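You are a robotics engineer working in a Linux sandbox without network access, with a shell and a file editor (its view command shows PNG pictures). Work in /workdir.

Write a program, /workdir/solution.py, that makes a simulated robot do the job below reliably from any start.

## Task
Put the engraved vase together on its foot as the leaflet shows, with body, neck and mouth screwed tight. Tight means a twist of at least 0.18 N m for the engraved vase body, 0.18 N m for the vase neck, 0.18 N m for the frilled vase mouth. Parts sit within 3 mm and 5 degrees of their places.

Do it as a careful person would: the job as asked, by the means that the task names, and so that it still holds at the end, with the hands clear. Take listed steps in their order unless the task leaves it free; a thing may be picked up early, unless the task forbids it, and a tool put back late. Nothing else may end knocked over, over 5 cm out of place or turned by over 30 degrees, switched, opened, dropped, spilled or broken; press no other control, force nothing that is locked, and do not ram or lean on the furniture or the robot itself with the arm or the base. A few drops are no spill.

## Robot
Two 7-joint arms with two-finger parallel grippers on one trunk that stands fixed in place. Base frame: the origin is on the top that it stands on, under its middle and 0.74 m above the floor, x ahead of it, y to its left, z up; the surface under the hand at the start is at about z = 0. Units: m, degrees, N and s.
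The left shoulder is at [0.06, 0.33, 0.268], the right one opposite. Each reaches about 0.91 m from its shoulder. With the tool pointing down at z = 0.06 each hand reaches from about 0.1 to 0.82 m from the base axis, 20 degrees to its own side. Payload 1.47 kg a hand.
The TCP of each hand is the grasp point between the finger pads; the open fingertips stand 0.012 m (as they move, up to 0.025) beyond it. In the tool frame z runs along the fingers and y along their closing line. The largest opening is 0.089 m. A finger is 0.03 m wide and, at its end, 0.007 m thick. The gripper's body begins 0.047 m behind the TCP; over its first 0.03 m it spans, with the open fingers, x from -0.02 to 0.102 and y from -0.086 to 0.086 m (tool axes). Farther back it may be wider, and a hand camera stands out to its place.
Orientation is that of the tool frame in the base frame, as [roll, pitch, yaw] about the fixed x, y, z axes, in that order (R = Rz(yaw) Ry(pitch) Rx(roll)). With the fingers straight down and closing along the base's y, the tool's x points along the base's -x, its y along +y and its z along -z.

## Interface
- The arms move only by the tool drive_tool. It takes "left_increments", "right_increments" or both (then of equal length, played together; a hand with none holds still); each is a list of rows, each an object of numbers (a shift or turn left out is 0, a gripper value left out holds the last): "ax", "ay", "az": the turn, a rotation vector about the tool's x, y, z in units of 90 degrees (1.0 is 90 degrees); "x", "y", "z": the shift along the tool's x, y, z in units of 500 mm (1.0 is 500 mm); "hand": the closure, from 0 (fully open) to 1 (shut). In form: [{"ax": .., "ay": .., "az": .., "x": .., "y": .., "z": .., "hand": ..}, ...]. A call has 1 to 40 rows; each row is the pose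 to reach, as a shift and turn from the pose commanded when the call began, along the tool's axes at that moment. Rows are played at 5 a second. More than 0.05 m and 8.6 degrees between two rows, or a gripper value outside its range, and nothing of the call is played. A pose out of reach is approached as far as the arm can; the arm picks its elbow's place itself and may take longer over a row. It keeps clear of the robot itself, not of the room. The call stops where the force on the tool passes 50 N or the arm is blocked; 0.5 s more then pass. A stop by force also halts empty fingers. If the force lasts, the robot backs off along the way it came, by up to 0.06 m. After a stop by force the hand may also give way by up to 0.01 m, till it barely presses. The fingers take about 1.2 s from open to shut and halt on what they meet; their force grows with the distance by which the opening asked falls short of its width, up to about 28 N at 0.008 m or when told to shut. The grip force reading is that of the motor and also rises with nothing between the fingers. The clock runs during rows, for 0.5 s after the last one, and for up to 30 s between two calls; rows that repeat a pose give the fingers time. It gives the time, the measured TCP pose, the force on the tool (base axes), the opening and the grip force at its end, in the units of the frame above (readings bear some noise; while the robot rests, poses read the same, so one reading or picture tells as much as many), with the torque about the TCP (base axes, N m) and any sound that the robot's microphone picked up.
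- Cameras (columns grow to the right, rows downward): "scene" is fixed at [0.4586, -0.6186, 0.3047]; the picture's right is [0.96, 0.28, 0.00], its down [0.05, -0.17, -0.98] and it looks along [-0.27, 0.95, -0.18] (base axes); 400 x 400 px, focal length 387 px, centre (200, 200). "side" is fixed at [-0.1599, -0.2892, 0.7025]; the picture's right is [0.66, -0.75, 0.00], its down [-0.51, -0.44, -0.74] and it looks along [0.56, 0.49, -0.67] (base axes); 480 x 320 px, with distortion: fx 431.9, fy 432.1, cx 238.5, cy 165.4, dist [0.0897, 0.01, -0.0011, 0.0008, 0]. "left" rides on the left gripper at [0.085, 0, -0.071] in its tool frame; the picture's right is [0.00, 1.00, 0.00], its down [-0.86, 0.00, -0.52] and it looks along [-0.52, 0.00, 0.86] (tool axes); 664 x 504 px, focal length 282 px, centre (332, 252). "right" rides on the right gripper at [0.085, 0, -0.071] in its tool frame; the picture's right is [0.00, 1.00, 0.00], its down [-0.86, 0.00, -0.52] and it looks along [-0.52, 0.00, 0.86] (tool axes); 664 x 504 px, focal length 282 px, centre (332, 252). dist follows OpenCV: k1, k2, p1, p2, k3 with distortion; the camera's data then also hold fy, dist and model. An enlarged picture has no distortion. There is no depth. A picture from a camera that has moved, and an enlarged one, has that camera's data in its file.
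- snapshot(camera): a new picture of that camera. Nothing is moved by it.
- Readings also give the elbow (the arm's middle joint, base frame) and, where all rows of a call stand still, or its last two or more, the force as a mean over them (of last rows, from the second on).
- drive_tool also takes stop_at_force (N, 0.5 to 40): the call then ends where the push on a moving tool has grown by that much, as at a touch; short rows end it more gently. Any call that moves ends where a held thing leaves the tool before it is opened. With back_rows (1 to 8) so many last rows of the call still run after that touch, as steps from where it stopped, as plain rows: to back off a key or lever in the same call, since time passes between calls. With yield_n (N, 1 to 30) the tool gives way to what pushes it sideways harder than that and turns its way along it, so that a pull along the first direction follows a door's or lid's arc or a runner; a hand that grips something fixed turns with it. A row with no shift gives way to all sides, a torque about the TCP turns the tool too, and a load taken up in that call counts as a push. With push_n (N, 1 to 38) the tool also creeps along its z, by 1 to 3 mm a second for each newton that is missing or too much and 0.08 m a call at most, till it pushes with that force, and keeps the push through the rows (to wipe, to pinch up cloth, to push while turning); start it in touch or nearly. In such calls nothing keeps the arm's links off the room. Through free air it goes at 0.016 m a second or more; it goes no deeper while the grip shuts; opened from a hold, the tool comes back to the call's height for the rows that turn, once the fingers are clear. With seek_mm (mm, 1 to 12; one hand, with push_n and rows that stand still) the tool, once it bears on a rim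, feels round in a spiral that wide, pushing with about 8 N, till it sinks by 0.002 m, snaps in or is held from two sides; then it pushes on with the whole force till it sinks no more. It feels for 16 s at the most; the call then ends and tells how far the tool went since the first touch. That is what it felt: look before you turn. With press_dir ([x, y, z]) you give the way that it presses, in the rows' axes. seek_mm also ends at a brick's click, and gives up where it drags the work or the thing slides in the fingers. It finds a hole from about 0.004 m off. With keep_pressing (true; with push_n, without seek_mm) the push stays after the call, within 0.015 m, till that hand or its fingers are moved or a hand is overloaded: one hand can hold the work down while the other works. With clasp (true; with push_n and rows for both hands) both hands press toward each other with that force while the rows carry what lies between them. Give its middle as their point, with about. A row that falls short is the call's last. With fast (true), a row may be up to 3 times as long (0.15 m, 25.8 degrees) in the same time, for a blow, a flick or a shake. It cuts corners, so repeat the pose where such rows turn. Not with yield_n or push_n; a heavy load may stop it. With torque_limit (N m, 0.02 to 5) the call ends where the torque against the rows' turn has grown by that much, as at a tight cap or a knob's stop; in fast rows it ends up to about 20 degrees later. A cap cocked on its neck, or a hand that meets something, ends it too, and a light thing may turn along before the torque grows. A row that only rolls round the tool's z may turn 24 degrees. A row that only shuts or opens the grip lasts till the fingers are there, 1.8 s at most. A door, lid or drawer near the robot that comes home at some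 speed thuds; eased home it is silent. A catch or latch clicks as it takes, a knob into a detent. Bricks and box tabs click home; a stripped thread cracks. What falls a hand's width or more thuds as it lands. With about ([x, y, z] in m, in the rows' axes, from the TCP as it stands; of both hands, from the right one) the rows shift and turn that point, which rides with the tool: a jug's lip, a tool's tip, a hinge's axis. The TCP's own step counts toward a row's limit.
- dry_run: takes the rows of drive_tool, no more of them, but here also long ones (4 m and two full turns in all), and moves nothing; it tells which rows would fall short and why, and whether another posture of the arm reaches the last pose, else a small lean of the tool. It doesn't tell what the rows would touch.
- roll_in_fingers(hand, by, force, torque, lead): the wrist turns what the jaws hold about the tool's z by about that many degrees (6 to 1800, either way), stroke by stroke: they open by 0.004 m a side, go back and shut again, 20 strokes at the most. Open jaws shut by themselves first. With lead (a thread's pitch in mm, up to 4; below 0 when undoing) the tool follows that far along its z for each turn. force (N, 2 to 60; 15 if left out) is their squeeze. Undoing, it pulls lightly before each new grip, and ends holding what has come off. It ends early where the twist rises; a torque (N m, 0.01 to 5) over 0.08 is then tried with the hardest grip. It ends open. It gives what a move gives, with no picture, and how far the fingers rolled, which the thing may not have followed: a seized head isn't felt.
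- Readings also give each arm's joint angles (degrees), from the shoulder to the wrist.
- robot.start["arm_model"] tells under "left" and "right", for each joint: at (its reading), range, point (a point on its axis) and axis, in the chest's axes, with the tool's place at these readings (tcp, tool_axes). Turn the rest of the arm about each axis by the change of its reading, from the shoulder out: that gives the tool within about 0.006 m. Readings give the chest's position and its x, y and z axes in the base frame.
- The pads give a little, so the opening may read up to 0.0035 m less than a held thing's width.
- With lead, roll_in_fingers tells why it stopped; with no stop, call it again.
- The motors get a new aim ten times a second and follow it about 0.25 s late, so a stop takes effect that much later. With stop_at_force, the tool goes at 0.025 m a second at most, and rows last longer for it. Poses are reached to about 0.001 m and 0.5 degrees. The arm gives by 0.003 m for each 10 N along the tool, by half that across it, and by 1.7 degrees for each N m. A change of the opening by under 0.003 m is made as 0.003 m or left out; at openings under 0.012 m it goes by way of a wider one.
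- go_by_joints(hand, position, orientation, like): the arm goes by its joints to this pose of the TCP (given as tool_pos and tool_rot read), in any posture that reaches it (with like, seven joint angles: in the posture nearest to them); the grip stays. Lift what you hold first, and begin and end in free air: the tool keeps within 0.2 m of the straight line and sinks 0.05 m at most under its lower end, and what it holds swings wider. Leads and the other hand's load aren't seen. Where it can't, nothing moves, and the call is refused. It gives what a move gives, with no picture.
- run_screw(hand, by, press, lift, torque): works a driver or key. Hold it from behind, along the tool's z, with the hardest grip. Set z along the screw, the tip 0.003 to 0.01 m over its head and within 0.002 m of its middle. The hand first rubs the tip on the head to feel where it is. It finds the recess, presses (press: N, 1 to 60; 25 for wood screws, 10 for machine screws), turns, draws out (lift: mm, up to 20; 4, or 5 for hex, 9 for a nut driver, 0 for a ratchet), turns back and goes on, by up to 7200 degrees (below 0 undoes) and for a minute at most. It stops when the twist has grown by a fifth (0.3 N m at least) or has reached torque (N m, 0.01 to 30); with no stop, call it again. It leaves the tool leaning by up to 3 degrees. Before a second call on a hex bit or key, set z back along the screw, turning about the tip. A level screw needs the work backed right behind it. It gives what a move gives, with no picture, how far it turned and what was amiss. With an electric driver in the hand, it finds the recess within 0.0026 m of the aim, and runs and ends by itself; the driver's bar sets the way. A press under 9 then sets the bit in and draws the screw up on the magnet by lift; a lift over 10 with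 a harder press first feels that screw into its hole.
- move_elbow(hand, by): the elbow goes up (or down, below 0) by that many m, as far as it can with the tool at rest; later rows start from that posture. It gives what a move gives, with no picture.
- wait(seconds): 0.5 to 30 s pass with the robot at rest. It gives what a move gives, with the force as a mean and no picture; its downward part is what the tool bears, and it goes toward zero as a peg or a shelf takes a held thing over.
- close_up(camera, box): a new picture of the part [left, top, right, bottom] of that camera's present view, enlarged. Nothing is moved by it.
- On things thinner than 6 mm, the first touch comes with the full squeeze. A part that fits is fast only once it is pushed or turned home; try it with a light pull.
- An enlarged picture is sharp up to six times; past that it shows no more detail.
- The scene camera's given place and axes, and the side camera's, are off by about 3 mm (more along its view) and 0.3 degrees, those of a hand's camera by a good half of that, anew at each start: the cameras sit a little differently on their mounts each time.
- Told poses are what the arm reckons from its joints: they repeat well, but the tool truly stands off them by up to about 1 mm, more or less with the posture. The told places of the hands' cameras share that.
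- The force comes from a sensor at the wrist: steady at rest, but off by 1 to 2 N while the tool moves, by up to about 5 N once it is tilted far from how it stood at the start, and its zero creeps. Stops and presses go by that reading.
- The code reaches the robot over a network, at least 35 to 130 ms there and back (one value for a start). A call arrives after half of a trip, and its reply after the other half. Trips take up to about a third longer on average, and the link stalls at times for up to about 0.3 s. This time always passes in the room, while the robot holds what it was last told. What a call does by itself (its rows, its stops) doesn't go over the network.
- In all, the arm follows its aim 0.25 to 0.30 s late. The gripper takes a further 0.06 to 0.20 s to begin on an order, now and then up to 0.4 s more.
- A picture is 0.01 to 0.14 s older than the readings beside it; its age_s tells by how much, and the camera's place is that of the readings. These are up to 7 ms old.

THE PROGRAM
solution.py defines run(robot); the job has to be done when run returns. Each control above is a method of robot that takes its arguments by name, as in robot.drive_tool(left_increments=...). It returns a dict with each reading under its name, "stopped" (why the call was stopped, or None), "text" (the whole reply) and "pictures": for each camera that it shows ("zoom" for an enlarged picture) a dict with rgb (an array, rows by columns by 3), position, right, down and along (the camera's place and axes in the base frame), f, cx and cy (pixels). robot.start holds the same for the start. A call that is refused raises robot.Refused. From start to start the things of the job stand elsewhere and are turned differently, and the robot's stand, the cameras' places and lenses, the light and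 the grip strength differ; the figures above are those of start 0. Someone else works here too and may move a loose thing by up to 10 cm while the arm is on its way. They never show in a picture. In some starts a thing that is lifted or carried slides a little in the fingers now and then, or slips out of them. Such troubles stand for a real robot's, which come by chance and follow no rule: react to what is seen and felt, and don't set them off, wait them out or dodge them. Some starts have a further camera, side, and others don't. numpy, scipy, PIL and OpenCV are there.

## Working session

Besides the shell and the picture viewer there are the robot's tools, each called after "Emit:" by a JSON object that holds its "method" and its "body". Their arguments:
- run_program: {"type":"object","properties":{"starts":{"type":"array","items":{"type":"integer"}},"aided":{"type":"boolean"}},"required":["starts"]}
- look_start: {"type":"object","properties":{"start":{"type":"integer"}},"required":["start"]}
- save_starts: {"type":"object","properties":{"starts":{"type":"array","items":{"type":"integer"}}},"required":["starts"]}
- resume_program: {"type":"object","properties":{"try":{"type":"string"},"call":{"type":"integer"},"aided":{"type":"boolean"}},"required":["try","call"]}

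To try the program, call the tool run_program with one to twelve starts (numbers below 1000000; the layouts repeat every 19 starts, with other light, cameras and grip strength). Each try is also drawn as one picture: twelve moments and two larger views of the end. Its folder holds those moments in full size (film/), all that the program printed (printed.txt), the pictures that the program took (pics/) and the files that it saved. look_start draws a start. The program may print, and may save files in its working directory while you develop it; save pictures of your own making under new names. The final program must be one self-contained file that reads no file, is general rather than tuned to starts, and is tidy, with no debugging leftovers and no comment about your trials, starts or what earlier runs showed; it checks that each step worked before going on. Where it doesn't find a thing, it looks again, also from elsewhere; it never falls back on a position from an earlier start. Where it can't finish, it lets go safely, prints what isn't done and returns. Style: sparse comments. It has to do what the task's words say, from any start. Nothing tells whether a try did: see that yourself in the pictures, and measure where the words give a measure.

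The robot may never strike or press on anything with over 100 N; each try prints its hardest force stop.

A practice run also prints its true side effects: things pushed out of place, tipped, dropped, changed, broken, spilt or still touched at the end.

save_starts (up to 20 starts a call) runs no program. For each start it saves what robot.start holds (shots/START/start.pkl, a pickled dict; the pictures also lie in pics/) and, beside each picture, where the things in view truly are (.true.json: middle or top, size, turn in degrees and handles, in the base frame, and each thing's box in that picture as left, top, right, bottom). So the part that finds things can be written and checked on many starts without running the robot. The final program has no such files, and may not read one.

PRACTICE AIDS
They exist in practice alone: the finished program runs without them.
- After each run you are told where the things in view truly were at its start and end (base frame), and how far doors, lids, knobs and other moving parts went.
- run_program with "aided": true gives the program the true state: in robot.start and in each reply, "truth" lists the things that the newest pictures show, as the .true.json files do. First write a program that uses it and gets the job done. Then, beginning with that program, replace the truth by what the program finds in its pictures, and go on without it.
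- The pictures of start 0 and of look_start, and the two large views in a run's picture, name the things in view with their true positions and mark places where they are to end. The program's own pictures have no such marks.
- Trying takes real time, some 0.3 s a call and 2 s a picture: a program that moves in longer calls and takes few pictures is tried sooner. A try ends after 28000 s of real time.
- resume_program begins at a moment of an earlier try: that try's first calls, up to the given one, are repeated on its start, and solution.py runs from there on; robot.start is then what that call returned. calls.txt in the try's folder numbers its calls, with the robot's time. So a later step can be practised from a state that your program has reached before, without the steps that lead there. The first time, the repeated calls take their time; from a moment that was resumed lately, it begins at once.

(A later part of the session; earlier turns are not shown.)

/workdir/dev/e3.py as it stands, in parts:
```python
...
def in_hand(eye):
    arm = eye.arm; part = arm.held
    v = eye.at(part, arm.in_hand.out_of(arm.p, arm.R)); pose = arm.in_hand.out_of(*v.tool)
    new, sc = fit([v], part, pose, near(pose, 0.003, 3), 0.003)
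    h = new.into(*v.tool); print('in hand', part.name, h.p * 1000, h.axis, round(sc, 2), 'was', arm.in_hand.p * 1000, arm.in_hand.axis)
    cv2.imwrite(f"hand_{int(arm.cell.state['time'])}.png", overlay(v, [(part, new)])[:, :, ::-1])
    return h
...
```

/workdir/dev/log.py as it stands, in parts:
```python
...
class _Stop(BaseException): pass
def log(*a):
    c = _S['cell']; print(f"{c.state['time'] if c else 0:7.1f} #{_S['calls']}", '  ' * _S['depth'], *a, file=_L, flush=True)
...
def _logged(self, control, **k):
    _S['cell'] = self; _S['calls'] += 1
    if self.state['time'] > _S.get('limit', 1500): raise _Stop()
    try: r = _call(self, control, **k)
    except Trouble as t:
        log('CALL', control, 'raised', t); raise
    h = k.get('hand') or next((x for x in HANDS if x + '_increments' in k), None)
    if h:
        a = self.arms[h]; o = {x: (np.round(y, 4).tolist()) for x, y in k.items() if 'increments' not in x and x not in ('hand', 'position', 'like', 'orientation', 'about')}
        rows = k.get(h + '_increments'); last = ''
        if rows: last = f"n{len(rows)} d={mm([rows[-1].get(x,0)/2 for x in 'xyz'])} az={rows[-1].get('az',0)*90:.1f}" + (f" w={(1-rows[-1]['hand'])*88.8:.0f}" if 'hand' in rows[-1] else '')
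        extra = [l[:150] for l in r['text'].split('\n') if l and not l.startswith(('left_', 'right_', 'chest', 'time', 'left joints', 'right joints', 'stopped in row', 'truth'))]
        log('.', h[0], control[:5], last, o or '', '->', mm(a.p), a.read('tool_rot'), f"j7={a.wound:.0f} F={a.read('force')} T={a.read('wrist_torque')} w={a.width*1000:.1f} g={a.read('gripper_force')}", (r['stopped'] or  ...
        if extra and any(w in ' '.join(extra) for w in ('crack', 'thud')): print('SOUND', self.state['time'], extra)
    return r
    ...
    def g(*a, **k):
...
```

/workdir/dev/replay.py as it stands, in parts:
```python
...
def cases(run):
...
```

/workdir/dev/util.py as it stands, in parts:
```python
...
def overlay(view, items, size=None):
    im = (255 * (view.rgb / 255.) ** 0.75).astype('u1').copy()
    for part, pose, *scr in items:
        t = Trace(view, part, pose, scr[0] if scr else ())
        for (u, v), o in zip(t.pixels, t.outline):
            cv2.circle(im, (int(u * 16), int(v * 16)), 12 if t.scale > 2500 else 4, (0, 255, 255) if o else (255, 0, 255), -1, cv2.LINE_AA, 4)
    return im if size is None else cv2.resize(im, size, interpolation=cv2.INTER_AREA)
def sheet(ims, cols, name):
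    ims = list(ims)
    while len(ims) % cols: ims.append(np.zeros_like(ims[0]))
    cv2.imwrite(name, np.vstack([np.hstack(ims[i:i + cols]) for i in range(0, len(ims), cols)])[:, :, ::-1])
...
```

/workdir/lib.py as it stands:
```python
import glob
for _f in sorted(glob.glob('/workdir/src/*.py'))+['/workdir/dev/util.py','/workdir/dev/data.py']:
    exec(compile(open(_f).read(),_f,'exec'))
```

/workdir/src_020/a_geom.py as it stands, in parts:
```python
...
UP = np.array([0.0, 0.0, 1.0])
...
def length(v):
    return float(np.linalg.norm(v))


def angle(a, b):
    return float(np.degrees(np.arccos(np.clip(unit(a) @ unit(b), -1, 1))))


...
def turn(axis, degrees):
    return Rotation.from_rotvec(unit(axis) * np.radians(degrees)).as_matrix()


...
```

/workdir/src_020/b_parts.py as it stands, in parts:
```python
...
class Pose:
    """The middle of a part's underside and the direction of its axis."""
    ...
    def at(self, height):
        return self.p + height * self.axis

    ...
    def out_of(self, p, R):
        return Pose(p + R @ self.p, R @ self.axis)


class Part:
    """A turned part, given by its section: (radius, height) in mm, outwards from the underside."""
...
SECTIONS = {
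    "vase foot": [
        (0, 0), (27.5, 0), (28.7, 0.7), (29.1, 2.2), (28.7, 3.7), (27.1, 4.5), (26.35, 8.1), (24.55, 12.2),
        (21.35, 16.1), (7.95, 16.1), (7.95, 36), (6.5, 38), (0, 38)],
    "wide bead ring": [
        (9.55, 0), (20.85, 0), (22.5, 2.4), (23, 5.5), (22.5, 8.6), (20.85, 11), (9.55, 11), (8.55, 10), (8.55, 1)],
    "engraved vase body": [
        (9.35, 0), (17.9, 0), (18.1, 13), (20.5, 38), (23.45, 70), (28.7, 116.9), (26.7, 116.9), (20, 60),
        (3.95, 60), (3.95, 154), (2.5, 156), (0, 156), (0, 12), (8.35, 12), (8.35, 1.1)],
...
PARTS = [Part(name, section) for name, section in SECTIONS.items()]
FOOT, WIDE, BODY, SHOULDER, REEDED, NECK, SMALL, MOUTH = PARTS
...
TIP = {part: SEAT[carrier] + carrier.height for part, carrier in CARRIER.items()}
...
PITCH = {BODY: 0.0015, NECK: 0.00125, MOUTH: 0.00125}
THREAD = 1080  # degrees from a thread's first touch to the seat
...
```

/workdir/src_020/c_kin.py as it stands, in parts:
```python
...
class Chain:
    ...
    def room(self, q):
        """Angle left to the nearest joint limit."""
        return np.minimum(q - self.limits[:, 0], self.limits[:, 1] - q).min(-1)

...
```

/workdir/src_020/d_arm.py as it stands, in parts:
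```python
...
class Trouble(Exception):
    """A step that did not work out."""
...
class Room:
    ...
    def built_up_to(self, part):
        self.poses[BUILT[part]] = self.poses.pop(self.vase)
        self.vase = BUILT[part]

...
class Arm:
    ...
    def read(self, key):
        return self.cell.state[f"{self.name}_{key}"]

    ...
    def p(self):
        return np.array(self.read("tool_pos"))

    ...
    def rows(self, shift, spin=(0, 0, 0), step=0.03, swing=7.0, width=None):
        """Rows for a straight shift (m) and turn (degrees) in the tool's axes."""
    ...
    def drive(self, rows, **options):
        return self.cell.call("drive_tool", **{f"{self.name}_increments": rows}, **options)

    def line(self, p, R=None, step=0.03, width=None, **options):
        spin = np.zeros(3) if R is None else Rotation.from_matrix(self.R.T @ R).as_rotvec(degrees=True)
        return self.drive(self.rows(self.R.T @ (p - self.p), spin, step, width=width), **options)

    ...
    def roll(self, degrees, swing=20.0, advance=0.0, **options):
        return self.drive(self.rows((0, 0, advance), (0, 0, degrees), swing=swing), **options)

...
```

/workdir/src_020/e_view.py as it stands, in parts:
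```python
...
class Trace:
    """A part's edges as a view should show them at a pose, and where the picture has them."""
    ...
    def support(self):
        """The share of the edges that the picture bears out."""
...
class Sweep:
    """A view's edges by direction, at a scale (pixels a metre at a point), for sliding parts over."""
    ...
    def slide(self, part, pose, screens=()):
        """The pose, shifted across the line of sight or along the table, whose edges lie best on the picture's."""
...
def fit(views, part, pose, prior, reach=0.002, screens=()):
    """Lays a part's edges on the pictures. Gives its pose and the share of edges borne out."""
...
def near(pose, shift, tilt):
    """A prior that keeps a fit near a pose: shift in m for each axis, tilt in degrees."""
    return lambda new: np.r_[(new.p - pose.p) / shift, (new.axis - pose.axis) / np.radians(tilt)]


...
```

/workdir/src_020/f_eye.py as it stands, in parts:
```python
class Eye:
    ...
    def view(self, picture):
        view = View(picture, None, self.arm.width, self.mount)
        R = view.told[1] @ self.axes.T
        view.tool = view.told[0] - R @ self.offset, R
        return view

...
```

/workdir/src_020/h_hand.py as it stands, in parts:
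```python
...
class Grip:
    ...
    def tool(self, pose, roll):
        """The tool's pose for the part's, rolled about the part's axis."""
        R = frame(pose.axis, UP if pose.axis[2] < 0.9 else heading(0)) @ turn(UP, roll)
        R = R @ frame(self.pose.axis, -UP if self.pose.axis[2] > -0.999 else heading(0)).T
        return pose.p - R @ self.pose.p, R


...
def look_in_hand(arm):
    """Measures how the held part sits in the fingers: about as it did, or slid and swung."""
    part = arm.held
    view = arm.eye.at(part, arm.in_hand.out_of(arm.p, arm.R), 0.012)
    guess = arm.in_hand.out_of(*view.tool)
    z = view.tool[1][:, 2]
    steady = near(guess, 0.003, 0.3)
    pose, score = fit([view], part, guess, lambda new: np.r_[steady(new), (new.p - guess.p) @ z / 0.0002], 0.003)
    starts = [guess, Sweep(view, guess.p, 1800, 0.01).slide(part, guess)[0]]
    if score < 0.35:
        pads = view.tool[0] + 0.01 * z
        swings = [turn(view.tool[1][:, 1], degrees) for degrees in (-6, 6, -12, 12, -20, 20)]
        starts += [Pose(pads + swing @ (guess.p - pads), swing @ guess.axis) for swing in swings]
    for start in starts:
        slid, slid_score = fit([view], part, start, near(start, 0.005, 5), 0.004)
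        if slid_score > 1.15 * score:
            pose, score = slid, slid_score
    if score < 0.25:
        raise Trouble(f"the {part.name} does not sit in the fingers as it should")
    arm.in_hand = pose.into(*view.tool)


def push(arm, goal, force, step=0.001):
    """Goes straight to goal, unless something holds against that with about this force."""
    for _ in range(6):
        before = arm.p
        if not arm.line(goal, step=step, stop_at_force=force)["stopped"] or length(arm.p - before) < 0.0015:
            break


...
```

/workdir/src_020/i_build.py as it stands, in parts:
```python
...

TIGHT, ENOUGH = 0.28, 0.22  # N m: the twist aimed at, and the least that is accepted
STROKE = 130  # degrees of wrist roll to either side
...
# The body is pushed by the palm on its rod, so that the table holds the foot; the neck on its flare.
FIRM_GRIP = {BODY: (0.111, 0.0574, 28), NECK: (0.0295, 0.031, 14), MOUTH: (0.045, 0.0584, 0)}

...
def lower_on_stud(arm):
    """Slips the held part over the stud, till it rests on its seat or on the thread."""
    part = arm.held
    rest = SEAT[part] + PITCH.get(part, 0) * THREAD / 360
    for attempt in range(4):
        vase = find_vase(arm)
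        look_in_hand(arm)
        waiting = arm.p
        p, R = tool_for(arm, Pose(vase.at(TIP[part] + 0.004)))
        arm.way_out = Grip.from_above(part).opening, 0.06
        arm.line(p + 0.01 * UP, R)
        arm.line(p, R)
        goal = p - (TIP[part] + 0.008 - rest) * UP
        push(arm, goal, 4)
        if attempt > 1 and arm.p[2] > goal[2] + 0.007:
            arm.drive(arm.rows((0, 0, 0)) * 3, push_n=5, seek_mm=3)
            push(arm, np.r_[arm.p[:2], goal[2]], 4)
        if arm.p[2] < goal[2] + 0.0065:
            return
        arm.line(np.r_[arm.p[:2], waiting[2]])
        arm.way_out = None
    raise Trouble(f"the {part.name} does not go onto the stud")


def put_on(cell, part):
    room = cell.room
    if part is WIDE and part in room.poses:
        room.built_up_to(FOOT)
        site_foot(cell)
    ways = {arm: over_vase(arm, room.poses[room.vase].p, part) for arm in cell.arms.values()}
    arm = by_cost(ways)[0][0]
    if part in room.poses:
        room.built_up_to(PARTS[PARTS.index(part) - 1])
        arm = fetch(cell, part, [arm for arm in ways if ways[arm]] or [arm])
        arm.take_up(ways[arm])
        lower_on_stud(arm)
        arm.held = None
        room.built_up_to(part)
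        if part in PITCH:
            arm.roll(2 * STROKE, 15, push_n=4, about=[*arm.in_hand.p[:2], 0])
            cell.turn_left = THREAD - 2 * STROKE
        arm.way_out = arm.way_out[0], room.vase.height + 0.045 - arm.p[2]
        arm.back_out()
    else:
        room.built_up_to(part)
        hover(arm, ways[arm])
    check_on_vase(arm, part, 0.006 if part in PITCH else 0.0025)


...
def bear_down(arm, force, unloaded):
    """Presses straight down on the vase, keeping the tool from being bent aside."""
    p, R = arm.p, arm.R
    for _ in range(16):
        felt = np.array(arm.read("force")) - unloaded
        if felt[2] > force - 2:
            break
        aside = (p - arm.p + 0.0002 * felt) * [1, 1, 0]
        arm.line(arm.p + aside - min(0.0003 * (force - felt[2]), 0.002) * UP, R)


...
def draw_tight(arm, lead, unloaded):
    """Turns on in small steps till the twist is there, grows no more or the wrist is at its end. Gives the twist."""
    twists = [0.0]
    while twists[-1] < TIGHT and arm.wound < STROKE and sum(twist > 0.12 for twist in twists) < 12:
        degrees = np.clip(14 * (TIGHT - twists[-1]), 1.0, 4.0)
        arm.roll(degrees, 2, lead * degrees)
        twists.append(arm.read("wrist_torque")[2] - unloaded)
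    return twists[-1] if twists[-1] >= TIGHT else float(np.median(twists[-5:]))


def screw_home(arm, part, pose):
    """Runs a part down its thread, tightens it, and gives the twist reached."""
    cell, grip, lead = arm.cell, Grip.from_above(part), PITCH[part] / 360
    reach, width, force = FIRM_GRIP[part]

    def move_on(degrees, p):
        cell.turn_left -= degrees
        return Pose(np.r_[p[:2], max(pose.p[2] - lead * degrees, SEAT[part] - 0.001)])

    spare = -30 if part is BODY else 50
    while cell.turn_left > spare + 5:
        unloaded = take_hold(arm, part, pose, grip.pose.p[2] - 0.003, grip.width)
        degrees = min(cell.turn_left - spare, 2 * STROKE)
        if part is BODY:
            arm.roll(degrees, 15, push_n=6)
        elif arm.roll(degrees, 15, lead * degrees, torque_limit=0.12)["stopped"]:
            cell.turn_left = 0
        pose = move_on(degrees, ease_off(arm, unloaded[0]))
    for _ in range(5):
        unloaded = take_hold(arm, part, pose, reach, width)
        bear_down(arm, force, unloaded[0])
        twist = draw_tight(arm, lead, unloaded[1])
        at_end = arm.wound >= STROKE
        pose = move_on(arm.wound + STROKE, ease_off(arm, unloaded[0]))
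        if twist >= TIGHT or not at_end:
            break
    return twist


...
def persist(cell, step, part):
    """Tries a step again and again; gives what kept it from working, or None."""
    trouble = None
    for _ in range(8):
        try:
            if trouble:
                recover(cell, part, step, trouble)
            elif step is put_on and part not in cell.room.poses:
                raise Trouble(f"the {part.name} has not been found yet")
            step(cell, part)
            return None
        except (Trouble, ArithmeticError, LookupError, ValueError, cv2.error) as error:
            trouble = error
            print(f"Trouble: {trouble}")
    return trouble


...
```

View /tmp/g3.png

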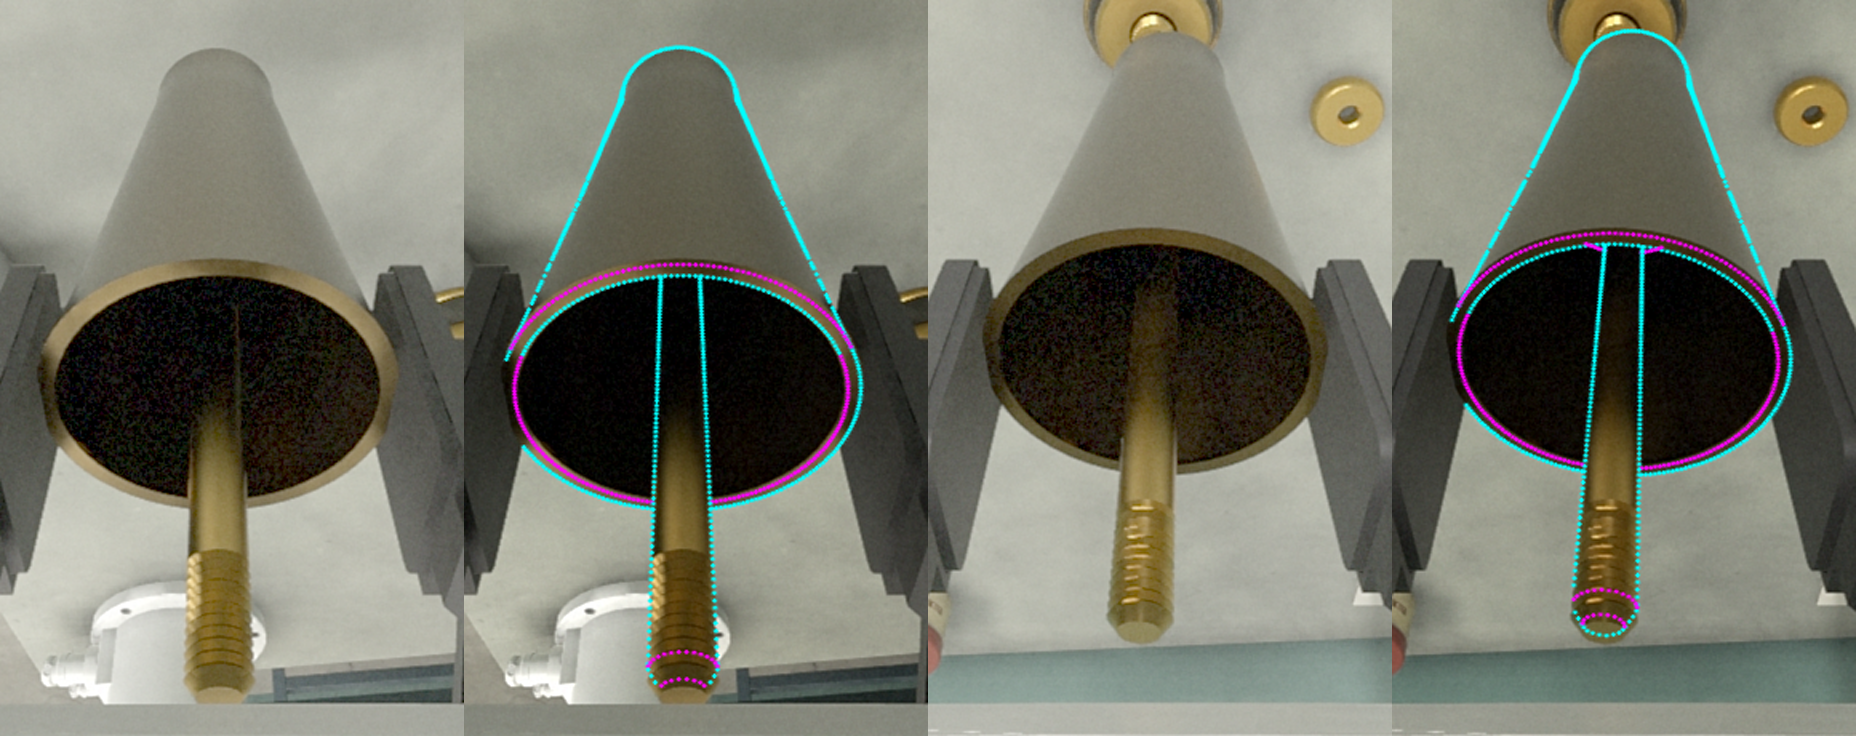

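```bash
cd /workdir && cat > /tmp/r3.py <<'E'
import sys; sys.path.insert(0,'/workdir/dev')
from replay import *
CS=[c for r in ('020_start0','020_start2','020_start4') for c in cases(r) if c['part'] is BODY and c['in_hand'].axis[2]<-0.99]
CS=[c for c in CS if c['n']not in(30,32,34)]
base=SECTIONS['engraved vase body']
for ri,ro,top in eval(sys.argv[1]):
    sec=[{(26.7,116.9):(ri,top),(28.7,116.9):(ro,top)}.get(p,p) for p in base]; part=Part('b',sec)
    out=[]
    for c in CS:
        v=c['view']; t=c['truth'][0]; g=c['in_hand'].out_of(*v.tool); g=Pose(g.p+(t[2]-g.at(.078)[2])*UP,g.axis)
        best=max((fit([v],part,s,near(s,0.003,5),0.002) for s in (Pose(g.p+d*g.axis,g.axis) for d in (-.001,0,.001))),key=lambda r:r[1])
        out.append(f"{best[1]:.2f}/{(best[0].at(.078)[2]-t[2])*1000:+.1f}")
    print(ri,ro,top,' '.join(out),flush=True)
E
(python3 /tmp/r3.py "[(26.7,28.7,116.9),(26.4,28.7,116.9),(26.1,28.7,116.9),(25.8,28.7,116.9)]" > /tmp/o0 & python3 /tmp/r3.py "[(26.1,28.7,116.4),(26.1,28.7,117.4),(26.1,28.5,116.9),(26.1,28.9,116.9)]" >/tmp/o1; wait; cat /tmp/o0 /tmp/o1)
```

```text
26.7 28.7 116.9 0.62/-1.0 0.56/-0.9 0.61/-1.0 0.58/-0.7 0.58/-0.7 0.61/-1.4
26.4 28.7 116.9 0.66/-0.9 0.66/-1.3 0.64/-1.0 0.62/-0.8 0.66/-1.0 0.61/-1.4
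26.1 28.7 116.9 0.70/-0.9 0.69/-1.3 0.67/-0.9 0.65/-1.0 0.69/-1.3 0.73/-1.6
25.8 28.7 116.9 0.73/-0.7 0.70/-0.9 0.70/-1.0 0.69/-0.5 0.73/-0.8 0.76/-1.4
26.1 28.7 116.4 0.69/-0.4 0.68/-0.9 0.67/-0.4 0.65/-0.5 0.68/-0.8 0.73/-1.1
26.1 28.7 117.4 0.69/-1.5 0.69/-2.0 0.67/-1.5 0.64/-1.6 0.68/-1.9 0.73/-2.2
26.1 28.5 116.9 0.68/-0.6 0.68/-1.0 0.67/-0.7 0.65/-0.5 0.68/-0.7 0.71/-1.3
26.1 28.9 116.9 0.73/-1.2 0.72/-1.4 0.69/-1.2 0.69/-1.0 0.73/-1.2 0.75/-1.8
```

```bash
cd /workdir && cat > /tmp/r4.py <<'E'
import sys; sys.path.insert(0,'/workdir/dev')
from replay import *
CS=[c for r in ('020_start0','020_start2','020_start4') for c in cases(r) if c['part'] is BODY]
CS=[c for c in CS if c['n']not in(30,32,34)]
def sec(ri,ro,top,tip,rr,ch,r70,r38,r13,r0): return [(9.35, 0), (r0, 0), (r13, 13), (r38, 38), (r70, 70), (ro, top), (ri, top), (20, 60),
        (rr, 60), (rr, tip-ch), (2.5, tip), (0, tip), (0, 12), (8.35, 12), (8.35, 1.1)]
poses=[]
part=Part('b',sec(25.8,28.8,116.6,156,3.95,2,23.45,20.5,18.1,17.9))
for c in CS:
    v=c['view']; t=c['truth'][0]; g=c['in_hand'].out_of(*v.tool)
    if c['in_hand'].axis[2]<-0.99: g=Pose(g.p+(t[2]-.001-g.at(.078)[2])*UP,g.axis)
    poses.append(fit([v],part,g,near(g,0.003,5),0.002)[0])
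def ev(x,show=False):
    part=Part('b',sec(*x)); R=[fit([c['view']],part,p,near(p,0.003,5),0.001) for c,p in zip(CS,poses)]
    if show: print([f"{r[1]:.2f}/{(r[0].at(part.height/2)[2]-c['truth'][0][2])*1000:+.1f}" for r,c in zip(R,CS)])
    return np.mean([r[1] for r in R]),[r[0] for r in R]
x=[25.8,28.8,116.6,156,3.95,2,23.45,20.5,18.1,17.9]; steps=[.2,.15,.4,.5,.1,.4,.15,.15,.15,.15]
best,poses=ev(x,True)
for rnd in range(2):
  for i in range(len(x)):
    for s in (1,-1):
        moved=False
        while True:
            y=list(x); y[i]+=s*steps[i]; sc,P=ev(y)
            if sc>best+0.001: best,x,poses,moved=sc,y,P,True
            else: break
        if moved: break
  print(np.round(x,2),best,flush=True)
ev(x,True)
E
timeout 550 python3 /tmp/r4.py
```

```text
['0.87/-0.1', '0.77/+0.4', '0.75/-0.5', '0.69/-0.7', '0.89/+0.6', '0.90/-0.3', '0.71/-0.7', '0.69/-0.2', '0.92/+0.1', '0.88/+0.2', '0.73/-0.5', '0.75/-1.1']
[ 25.8   28.65 116.6  156.     3.95   2.    23.3   20.5   18.1   17.9 ] 0.8007601658545419
[ 25.8   28.65 116.6  156.     3.95   2.    23.3   20.5   18.1   17.9 ] 0.8007601658545419
['0.88/+0.2', '0.77/+0.5', '0.75/-0.4', '0.73/-0.5', '0.89/+1.1', '0.89/-0.3', '0.68/-0.8', '0.71/-0.1', '0.92/+0.6', '0.87/+0.3', '0.75/-0.4', '0.78/-1.0']
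```

```bash
cd /workdir && cat > tw.py <<'E'
import sys,re
for run in sys.argv[1:]:
    on=False
    for l in open(f'/workdir/runs/{run}/log.txt'):
        if '> screw_home' in l: print('\n'+run,l.split('> screw_home')[1][:26],end=' ')
        if '> draw_tight' in l: on=True; print('|',end=' '); z=0; continue
        if on:
            m=re.search(r'az=([\d.-]+) .*F=\[([^\]]*)\] T=\[([^\]]*)\]',l)
            if m and float(m.group(1))>0.5:
                F=eval(m.group(2)); T=eval(m.group(3))
                if T[2]<0.07: z+=float(m.group(1))
                else:
                    if z: print(f'({z:.0f}deg)',end=' '); z=0
                    print(f"{T[2]*100:.0f}/{F[2]:.0f}",end=' ')
            else:
                on=False
                if z: print(f'({z:.0f}deg)',end=' ')
        if '< screw_home' in l: print('=>',l.split()[-1][:5],end='')
print()
E
python3 tw.py 020_start0 020_start2 020_start4; grep -h -A1 "!!" runs/020_start2/log.txt runs/020_start4/log.txt | cut -c1-220; grep -B8 "!!" runs/020_start4/log.txt | cut -c1-220
```

```text
020_start0  right engraved vase body  | (264deg) | (264deg) | (264deg) | (252deg) 10/23 13/23 | 16/26 18/25 25/25 33/24 33/24 33/25 32/24 31/24 29/24 35/25 34/24 33/25 => 0.34
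020_start0  right vase neck ([ 409.8  | (44deg) 7/12 16/12 18/12 23/12 29/12 33/12 25/12 26/14 20/13 18/14 30/14 34/13 29/13 => 0.3
020_start0  right frilled vase mouth  | (44deg) 7/3 (4deg) 11/0 23/0 26/0 36/-0 => None
020_start2  right engraved vase body  | (4deg) 11/26 16/26 19/26 24/25 27/24 29/23 30/24 25/25 28/23 27/24 29/23 27/23 21/23 => 0.26
020_start2  left vase neck ([255.4 -2 | (48deg) 11/12 16/12 23/12 20/13 14/13 10/13 19/13 28/13 29/13 24/13 18/12 13/12 => 0.26
020_start2  left frilled vase mouth ( | (48deg) 10/2 13/0 18/0 20/2 25/0 31/0 37/-0 40/0 46/-0 46/-0 25/-0 38/-0 => 0.430
020_start4  left engraved vase body ( | (12deg) 7/27 16/27 23/28 18/28 31/26 29/26 39/26 33/25 34/26 30/26 30/26 34/27 29/26 => 0.3
020_start4  left vase neck ([412.3 15 | (40deg) 8/13 13/13 (4deg) 10/13 17/13 23/15 26/15 27/15 23/14 15/14 8/14 21/14 28/14 25/14 20/14 15/13 => 0.199
020_start4  left frilled vase mouth ( | (48deg) 10/-0 18/0 19/0 25/0 27/0 39/-0 38/-0 41/0 22/-0 40/0 46/0 47/-0 48/0 => 0.44
   77.5 #55        !! look_at Trouble('the reeded bead ring is not where it was') 
   77.5 #55      [3] look_at reeded bead ring ([227.3  94.2  -0. ] [-0. -0.  1.]) [0.01] centre [227.3  94.2   4.7] true ([0.149, 0.051, 0.005], 16.0, 0) 
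--
   81.3 #58        !! pick Trouble('the fingers missed the wide bead ring') 
   81.3 #58  > recover  wide bead ring  the fingers missed the wide bead ring
   71.7 #52    > fetch  wide bead ring 
   71.7 #52      > pick right wide bead ring 
   74.1 #53        . r drive n1 d=[0. 0. 0.] az=0.0 w=68  -> [295.1 -63.4 129.3] [179.9, 0.1, 158.0] j7=-108 F=[0.1, 0.0, -0.1] T=[0.0, 0.02, 0.0] w=68.0 g=0.1  
   75.8 #54        . r go_by   -> [322.7 100.8  94.9] [179.9, 0.1, 120.0] j7=-61 F=[-0.1, -0.4, 0.4] T=[0.06, 0.0, 0.01] w=68.0 g=0.1  
   75.8 #55        [3] look_at wide bead ring ([322.3 101.8  -0.4] [ 0.    -0.002  1.   ]) [0.76] centre [322.3 101.8   5.1] true ([0.322, 0.102, 0.006], 58.0, 0) 
   76.8 #56        . r drive n1 d=[ 1.1  0.1 19.7] az=0.0 w=68  -> [323.1 101.8  75.6] [-179.9, -0.1, 120.0] j7=-61 F=[0.1, 0.2, 0.2] T=[-0.03, 0.02, 0.0] w=68.0 g=0.0  
   80.0 #57        . r drive n13 d=[ 0.3 -0.7 50.4] az=0.0 {'stop_at_force': 5} -> [321.4 101.3  25.4] [-179.8, -0.1, 120.0] j7=-61 F=[-0.1, -0.3, 0.0] T=[0.05, -0.01, 0.01] w=68.0 g=0.1  
   81.3 #58        . r drive n1 d=[0. 0. 0.] az=0.0 w=34  -> [321.5 101.4  25.4] [-179.8, -0.1, 120.0] j7=-61 F=[0.0, -0.2, 0.1] T=[0.04, 0.0, 0.01] w=34.0 g=0.0  
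   81.3 #58        !! pick Trouble('the fingers missed the wide bead ring') 
```

```bash
cd /workdir && python3 - <<'E'
def sub(f,a,b):
    s=open(f).read(); assert s.count(a)==1,(f,a,s.count(a)); open(f,'w').write(s.replace(a,b))
sub('src/b_parts.py','(23.45, 70), (28.7, 116.9), (26.7, 116.9)','(23.3, 70), (28.65, 116.6), (25.8, 116.6)')
s=open('src/h_hand.py').read()
a=s.index('    starts = [guess, Sweep'); b=s.index('    if score < 0.25:\n        raise Trouble(f"the {part.name} does not sit')
s=s[:a]+'''    starts = [guess, Sweep(view, guess.p, 1800, 0.01).slide(part, guess)[0]]
    if score < 0.8:
        starts += [Pose(guess.p - drop * UP, guess.axis) for drop in np.arange(-0.002, 0.0121, 0.002)]
    if score < 0.4:
        pads = view.tool[0] + 0.01 * z
        swings = [turn(view.tool[1][:, 1], degrees) for degrees in (-6, 6, -12, 12, -20, 20)]
        starts += [Pose(pads + swing @ (guess.p - pads), swing @ guess.axis) for swing in swings]
    slid = max((fit([view], part, start, near(start, 0.004, 5), 0.003) for start in starts), key=lambda result: result[1])
    if slid[1] > 1.1 * score:
        pose, score = fit([view], part, slid[0], near(slid[0], 0.004, 5), 0.0015)
'''+s[b:]
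open('src/h_hand.py','w').write(s)
sub('src/h_hand.py','''    """Goes straight to goal, unless something holds against that with about this force."""
    for _ in range(6):
        before = arm.p
        if not arm.line(goal, step=step, stop_at_force=force)["stopped"] or length(arm.p - before) < 0.0015:
            break
''','''    """Goes straight to goal, unless something holds against that with about this force. Tells whether it did."""
    for _ in range(6):
        before = arm.p
        if not arm.line(goal, step=step, stop_at_force=force)["stopped"]:
            return False
        if length(arm.p - before) < 0.0015:
            break
    return True
''')
sub('src/i_build.py','''        push(arm, goal, 4)
        if attempt > 1 and arm.p[2] > goal[2] + 0.007:
            arm.drive(arm.rows((0, 0, 0)) * 3, push_n=5, seek_mm=3)
            push(arm, np.r_[arm.p[:2], goal[2]], 4)
        if arm.p[2] < goal[2] + 0.0065:
            return
''','''        if push(arm, goal, 4):
            if proud() > 0.0025:
                look_in_hand(arm)
            if proud() > 0.0025 and attempt > 1:
                arm.drive(arm.rows((0, 0, 0)) * 3, push_n=5, seek_mm=3)
                push(arm, np.r_[arm.p[:2], goal[2]], 4)
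            if proud() < 0.0025:
                return
''')
sub('src/i_build.py','''THREAD / 360
    for attempt in range(4):''','''THREAD / 360

    def proud():
        return arm.in_hand.out_of(arm.p, arm.R).p[2] - rest

    for attempt in range(4):''')
sub('src/i_build.py','goal = p - (TIP[part] + 0.008 - rest) * UP','goal = p - (TIP[part] + 0.009 - rest) * UP')
sub('src/i_build.py','TIGHT, ENOUGH = 0.28, 0.22','TIGHT, ENOUGH = 0.32, 0.23')
sub('src/i_build.py','BODY: (0.111, 0.0574, 28)','BODY: (0.111, 0.0574, 35)')
sub('src/i_build.py','''    for _ in range(16):
        felt''','''    for _ in range(20):
        felt''')
sub('src/i_build.py','''    twists = [0.0]
    while twists[-1] < TIGHT and arm.wound < STROKE and sum(twist > 0.12 for twist in twists) < 12:
        degrees = np.clip(14 * (TIGHT - twists[-1]), 1.0, 4.0)
        arm.roll(degrees, 2, lead * degrees)
        twists.append(arm.read("wrist_torque")[2] - unloaded)
    return twists[-1] if twists[-1] >= TIGHT else float(np.median(twists[-5:]))
''','''    twists = [0.0, 0.0]
    while twists[-1] < TIGHT and arm.wound < STROKE and sum(twist > 0.13 for twist in twists) < 14:
        degrees = 3.0 if twists[-1] > 0.1 else 6.0
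        arm.roll(degrees, 3, lead * degrees)
        twists.append(arm.read("wrist_torque")[2] - unloaded)
    return float(np.mean(sorted(twists)[-2:]))
''')
sub('src/i_build.py','if twist >= TIGHT or not at_end:','if twist >= 0.9 * TIGHT or not at_end:')
sub('src/i_build.py','''        if part in PITCH:
            arm.roll(2 * STROKE, 15, push_n=4, about=[*arm.in_hand.p[:2], 0])
            cell.turn_left = THREAD - 2 * STROKE
''','''        if part in PITCH:
            arm.roll(2 * STROKE, 15, push_n=4, about=[*arm.in_hand.p[:2], 0])
            cell.turn_left -= 2 * STROKE
''')
sub('src/i_build.py','''        room.built_up_to(PARTS[PARTS.index(part) - 1])
''','''        room.built_up_to(PARTS[PARTS.index(part) - 1])
        cell.turn_left = THREAD
''')
sub('src/i_build.py','''    for _ in range(8):
        try:
            if trouble:''','''    for _ in range(14):
        try:
            if trouble:''')
sub('dev/log.py',"_S.get('limit', 1500)","_S.get('limit', 1600)")
open('dev/log.py','a').write('''_print = print
def print(*a, **k):
    if a and str(a[0]).startswith('Trouble: '): _print(f"{_S['cell'].state['time']:.0f}:" + a[0][9:].replace('the ', '').replace(' out of fingers', '').replace(' bead ring', '').replace('engraved vase ', '').replace('frilled vase ', '')[:70], end='; ')
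    else: _print(*a, **k)
''')
E
./build.sh dev/util.py dev/log.py && cat > /tmp/r5.py <<'E'
import sys; sys.path.insert(0,'/workdir/dev')
from replay import *
import time
for r in ('020_start0','019_start4','019_start8'):
  for c in cases(r):
    if r[:3]=='019' and c['part'] is not BODY: continue
    v=c['view']
    class E: at=lambda *a:v
    class A: held=c['part']; eye=E(); in_hand=c['before']; p=v.tool[0]; R=v.tool[1]
    t0=time.time()
    try: look_in_hand(A); p=A.in_hand.out_of(*v.tool); s=Trace(v,c['part'],p).support()
    except Trouble as e: print(c['n'],e); continue
    print(c['n'],c['part'].name[-9:],round(s,2),(1000*(p.at(c['part'].height/2)-c['truth'][0])).round(1),round(angle(p.axis,UP)),c['truth'][2],round(time.time()-t0,1))
E
python3 /tmp/r5.py
```

```text
4 bead ring 0.88 [-0.1 -1.3  0.2] 0 0 0.3
5 bead ring 0.91 [ 0.6 -1.6 -0.6] 1 1 0.2
8 bead ring 0.87 [ 0.3 -1.5  0.2] 0 0 0.2
11 bead ring 0.89 [-0.  -1.9  0.5] 0 0 0.2
13 bead ring 0.87 [-0.6 -1.  -0.3] 1 0 0.2
15 bead ring 0.82 [ 0.1 -1.9 -0. ] 0 1 0.2
19 vase body 0.87 [ 0.2 -1.7 -0.2] 85 85 0.5
20 vase body 0.77 [ 0.1 -1.4  0.5] 1 1 1.1
26 vase body 0.74 [ 0.1 -1.6 -0.5] 0 0 1.8
28 vase body 0.73 [ 0.4 -1.3 -0.5] 3 3 1.9
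30 vase body 0.75 [ 0.3 -1.6 -0.3] 0 0 2.0
32 vase body 0.75 [ 0.2 -1.6 -0.6] 0 0 2.0
34 vase body 0.66 [-0.7 -1.9 -0.6] 1 1 2.0
39  shoulder 0.77 [ 0.8 -0.4  0.3] 1 0 0.8
41  shoulder 0.73 [ 0.2 -1.4  1.3] 1 1 0.8
44 bead ring 0.82 [ 0.2 -1.2 -0.4] 0 0 0.2
46 bead ring 0.83 [ 0.3 -1.9 -0.3] 0 0 0.2
49 vase neck 0.92 [ 0.6 -1.2  0.9] 100 100 0.2
50 vase neck 0.92 [ 0.3 -0.5  0.4] 100 100 0.2
53 vase neck 0.85 [ 0.6 -0.6  1.5] 99 99 0.2
54 vase neck 0.91 [ 0.6 -0.9  0.6] 0 1 0.2
56 vase neck 0.93 [ 0.1 -0.5  0.3] 0 0 0.2
58 vase neck 0.91 [ 0.2 -0.1  1.1] 1 0 0.7
65 bead ring 0.81 [ 0.3 -1.2 -0.4] 0 0 0.2
67 bead ring 0.75 [ 0.  -1.5  0.4] 0 0 0.7
70 ase mouth 0.44 [-0.2 -1.1 -1.8] 1 0 1.5
72 ase mouth 0.4 [0.3 0.3 2.5] 1 1 0.9
74 ase mouth 0.44 [0.1 0.3 1.4] 0 0 0.9
9 vase body 0.38 [-0.3 -0.3  1.8] 78 73 2.9
10 vase body 0.7 [ 1.5  0.  -0.9] 18 18 3.0
12 vase body 0.44 [0.9 1.3 1.8] 84 80 2.0
13 vase body 0.75 [ 1.2  0.3 -0.5] 7 7 2.7
16 vase body 0.78 [ 1.   0.5 -0.6] 0 0 1.9
18 vase body 0.79 [ 0.7 -0.2 -0.5] 0 0 1.9
10 vase body 0.28 [ 1.  -1.1  4.9] 72 63 2.6
11 vase body 0.32 [ 3.  -3.  -2.8] 13 23 2.6
15 vase body 0.63 [-0.7  1.9  2.5] 79 73 2.6
16 vase body 0.63 [ 0.1  3.2 -0.8] 7 12 2.6
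18 vase body 0.78 [-0.1  0.5 -0.2] 0 0 1.9
20 vase body 0.74 [ 0.3  0.9 -0.1] 0 0 1.9
```

```bash
cd /workdir && cat > /tmp/r6.py <<'E'
import sys; sys.path.insert(0,'/workdir/dev')
from replay import *
ims=[]
for r in ('020_start0','020_start2'):
  for c in [c for c in cases(r) if c['part'] is MOUTH][-1:]:
    v=c['view']; p=c['in_hand'].out_of(*v.tool)
    raw=(255*(v.rgb/255.)**0.6).astype('u1')
    ims+= [raw,overlay(v,[(MOUTH,p)])]
sheet(ims,2,'/tmp/g4.png')
E
python3 /tmp/r6.py; grep mouth runs/020_start2/log.txt | grep "\[[0-9]*\] " | cut -c1-200
```

```text
  672.5 #479        [51] look_at frilled vase mouth ([392.4 306.4   0.4] [-0.003 -0.002  1.   ]) [0.49] centre [392.4 306.4  20.4] true ([0.391, 0.305, 0.02], 85.0, 0) 
  680.0 #485        [52] look_in_hand frilled vase mouth ([390.8 304.5  57.2] [-0.009 -0.002  1.   ]) [0.4, 0.44, 0.45] centre [390.6 304.5  77.2] true ([0.391, 0.305, 0.079], 85.0, 0) in hand ([-1.2 
  686.1 #491      [54] look_in_hand frilled vase mouth ([254.  -28.9 269. ] [-0.007 -0.007  1.   ]) [0.43, 0.46, 0.46] centre [253.8 -29.  289. ] true ([0.254, -0.028, 0.291], 113.0, 0) in hand ([-1.6
  707.2 #501    [55] look_down frilled vase mouth ([255.3 -27.  211.2] [ 0.    -0.001  1.   ]) [0.41, 0.41, 0.41] centre [255.3 -27.  231.2] true ([0.255, -0.028, 0.232], -146.0, 0) 
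  713.8 #507    [56] look_down frilled vase mouth ([254.8 -27.5 210.7] [-0.    -0.001  1.   ]) [0.45, 0.45, 0.45] centre [254.8 -27.5 230.7] true ([0.255, -0.028, 0.232], -146.0, 0) 
  732.3 #519    [58] look_down frilled vase mouth ([255.4 -26.9 210.7] [0.003 0.002 1.   ]) [0.47, 0.47, 0.47] centre [255.4 -26.8 230.7] true ([0.255, -0.027, 0.232], -146.0, 0) 
  810.1 #577    [59] look_down frilled vase mouth ([256.5 -26.6 207.7] [0.001 0.    1.   ]) [0.39, 0.39, 0.43] centre [256.5 -26.6 227.7] true ([0.256, -0.027, 0.229], 73.0, 0) 
```

View /tmp/g4.png

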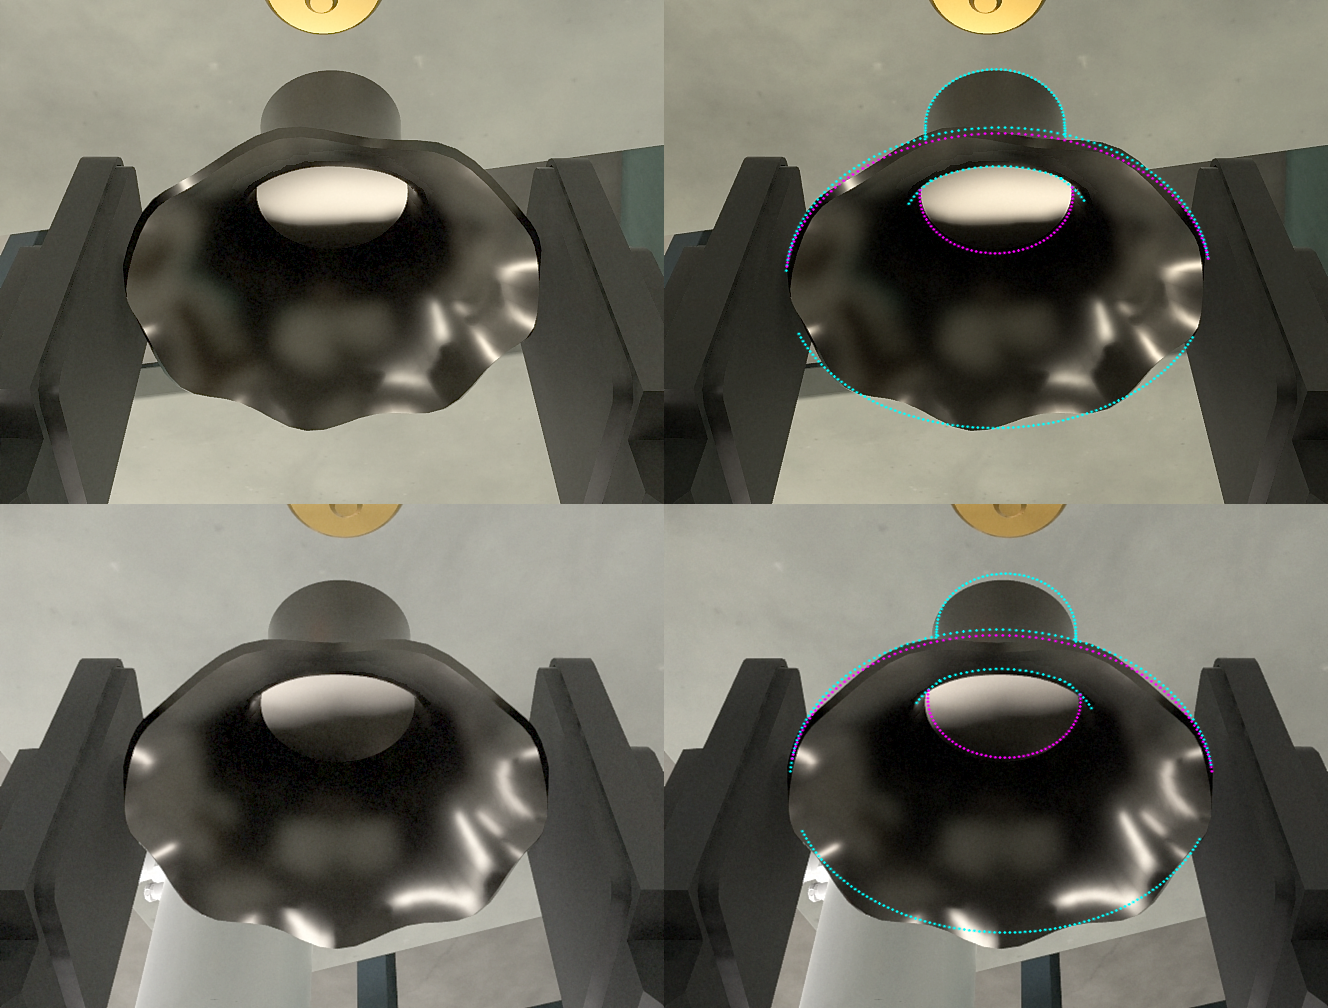

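```bash
cd /workdir && ls dev; grep -l survey_data dev/*.py /tmp/*.py 2>/dev/null; for f in $(grep -l survey_data /tmp/*.py 2>/dev/null | tail -1); do echo "== $f"; cat $f; done
```

```text
data.py
e1.py
e2.py
e3.py
e4.py
e5.py
e6.py
e7.py
hard.py
help.py
log.py
mech.py
p1.py
replay.py
util.py
dev/data.py
/tmp/t2.py
/tmp/t3.py
/tmp/t5.py
== /tmp/t5.py
import sys; sys.path.insert(0,'/workdir')
from lib import *
o=pickle.load(open('/tmp/r1.pkl','rb'))+pickle.load(open('/tmp/r2.pkl','rb'))
ims=[]
def add(r):
    v,fr,zs=survey_data(r[0])[r[1]]; z=zs[r[2]][1]
    ims.append(label(overlay(z,[(PARTS[r[3]],Pose(r[6],r[7]))],(400,304)),f'{r[:3]} {PARTS[r[3]].name[-8:]} {r[4]:.2f} {r[5]} t{angle(r[7],UP):.0f}'))
for n in range(19):
  T=truth_of(n)
  for k in (0,1):
    for i in (5,2):
      rs=[r for r in o if r[:2]==(n,k) and r[3]==i]
      if not any(r[5] and r[4]>0.45 for r in rs):
        rs=[r for r in rs if length(r[6][:2]-T[PARTS[i].name]['centre'][:2])<0.11-0.012*i]
        print(n,k,i,len(rs))
        if rs: add(max(rs,key=lambda r:r[4]))
for i,c in ((2,1),(3,4),(7,4),(0,2)):
    for r in sorted([r for r in o if r[3]==i and not r[5]],key=lambda r:-r[4])[:c]: add(r)
sheet(ims,4,'/workdir/v/a.png')
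```

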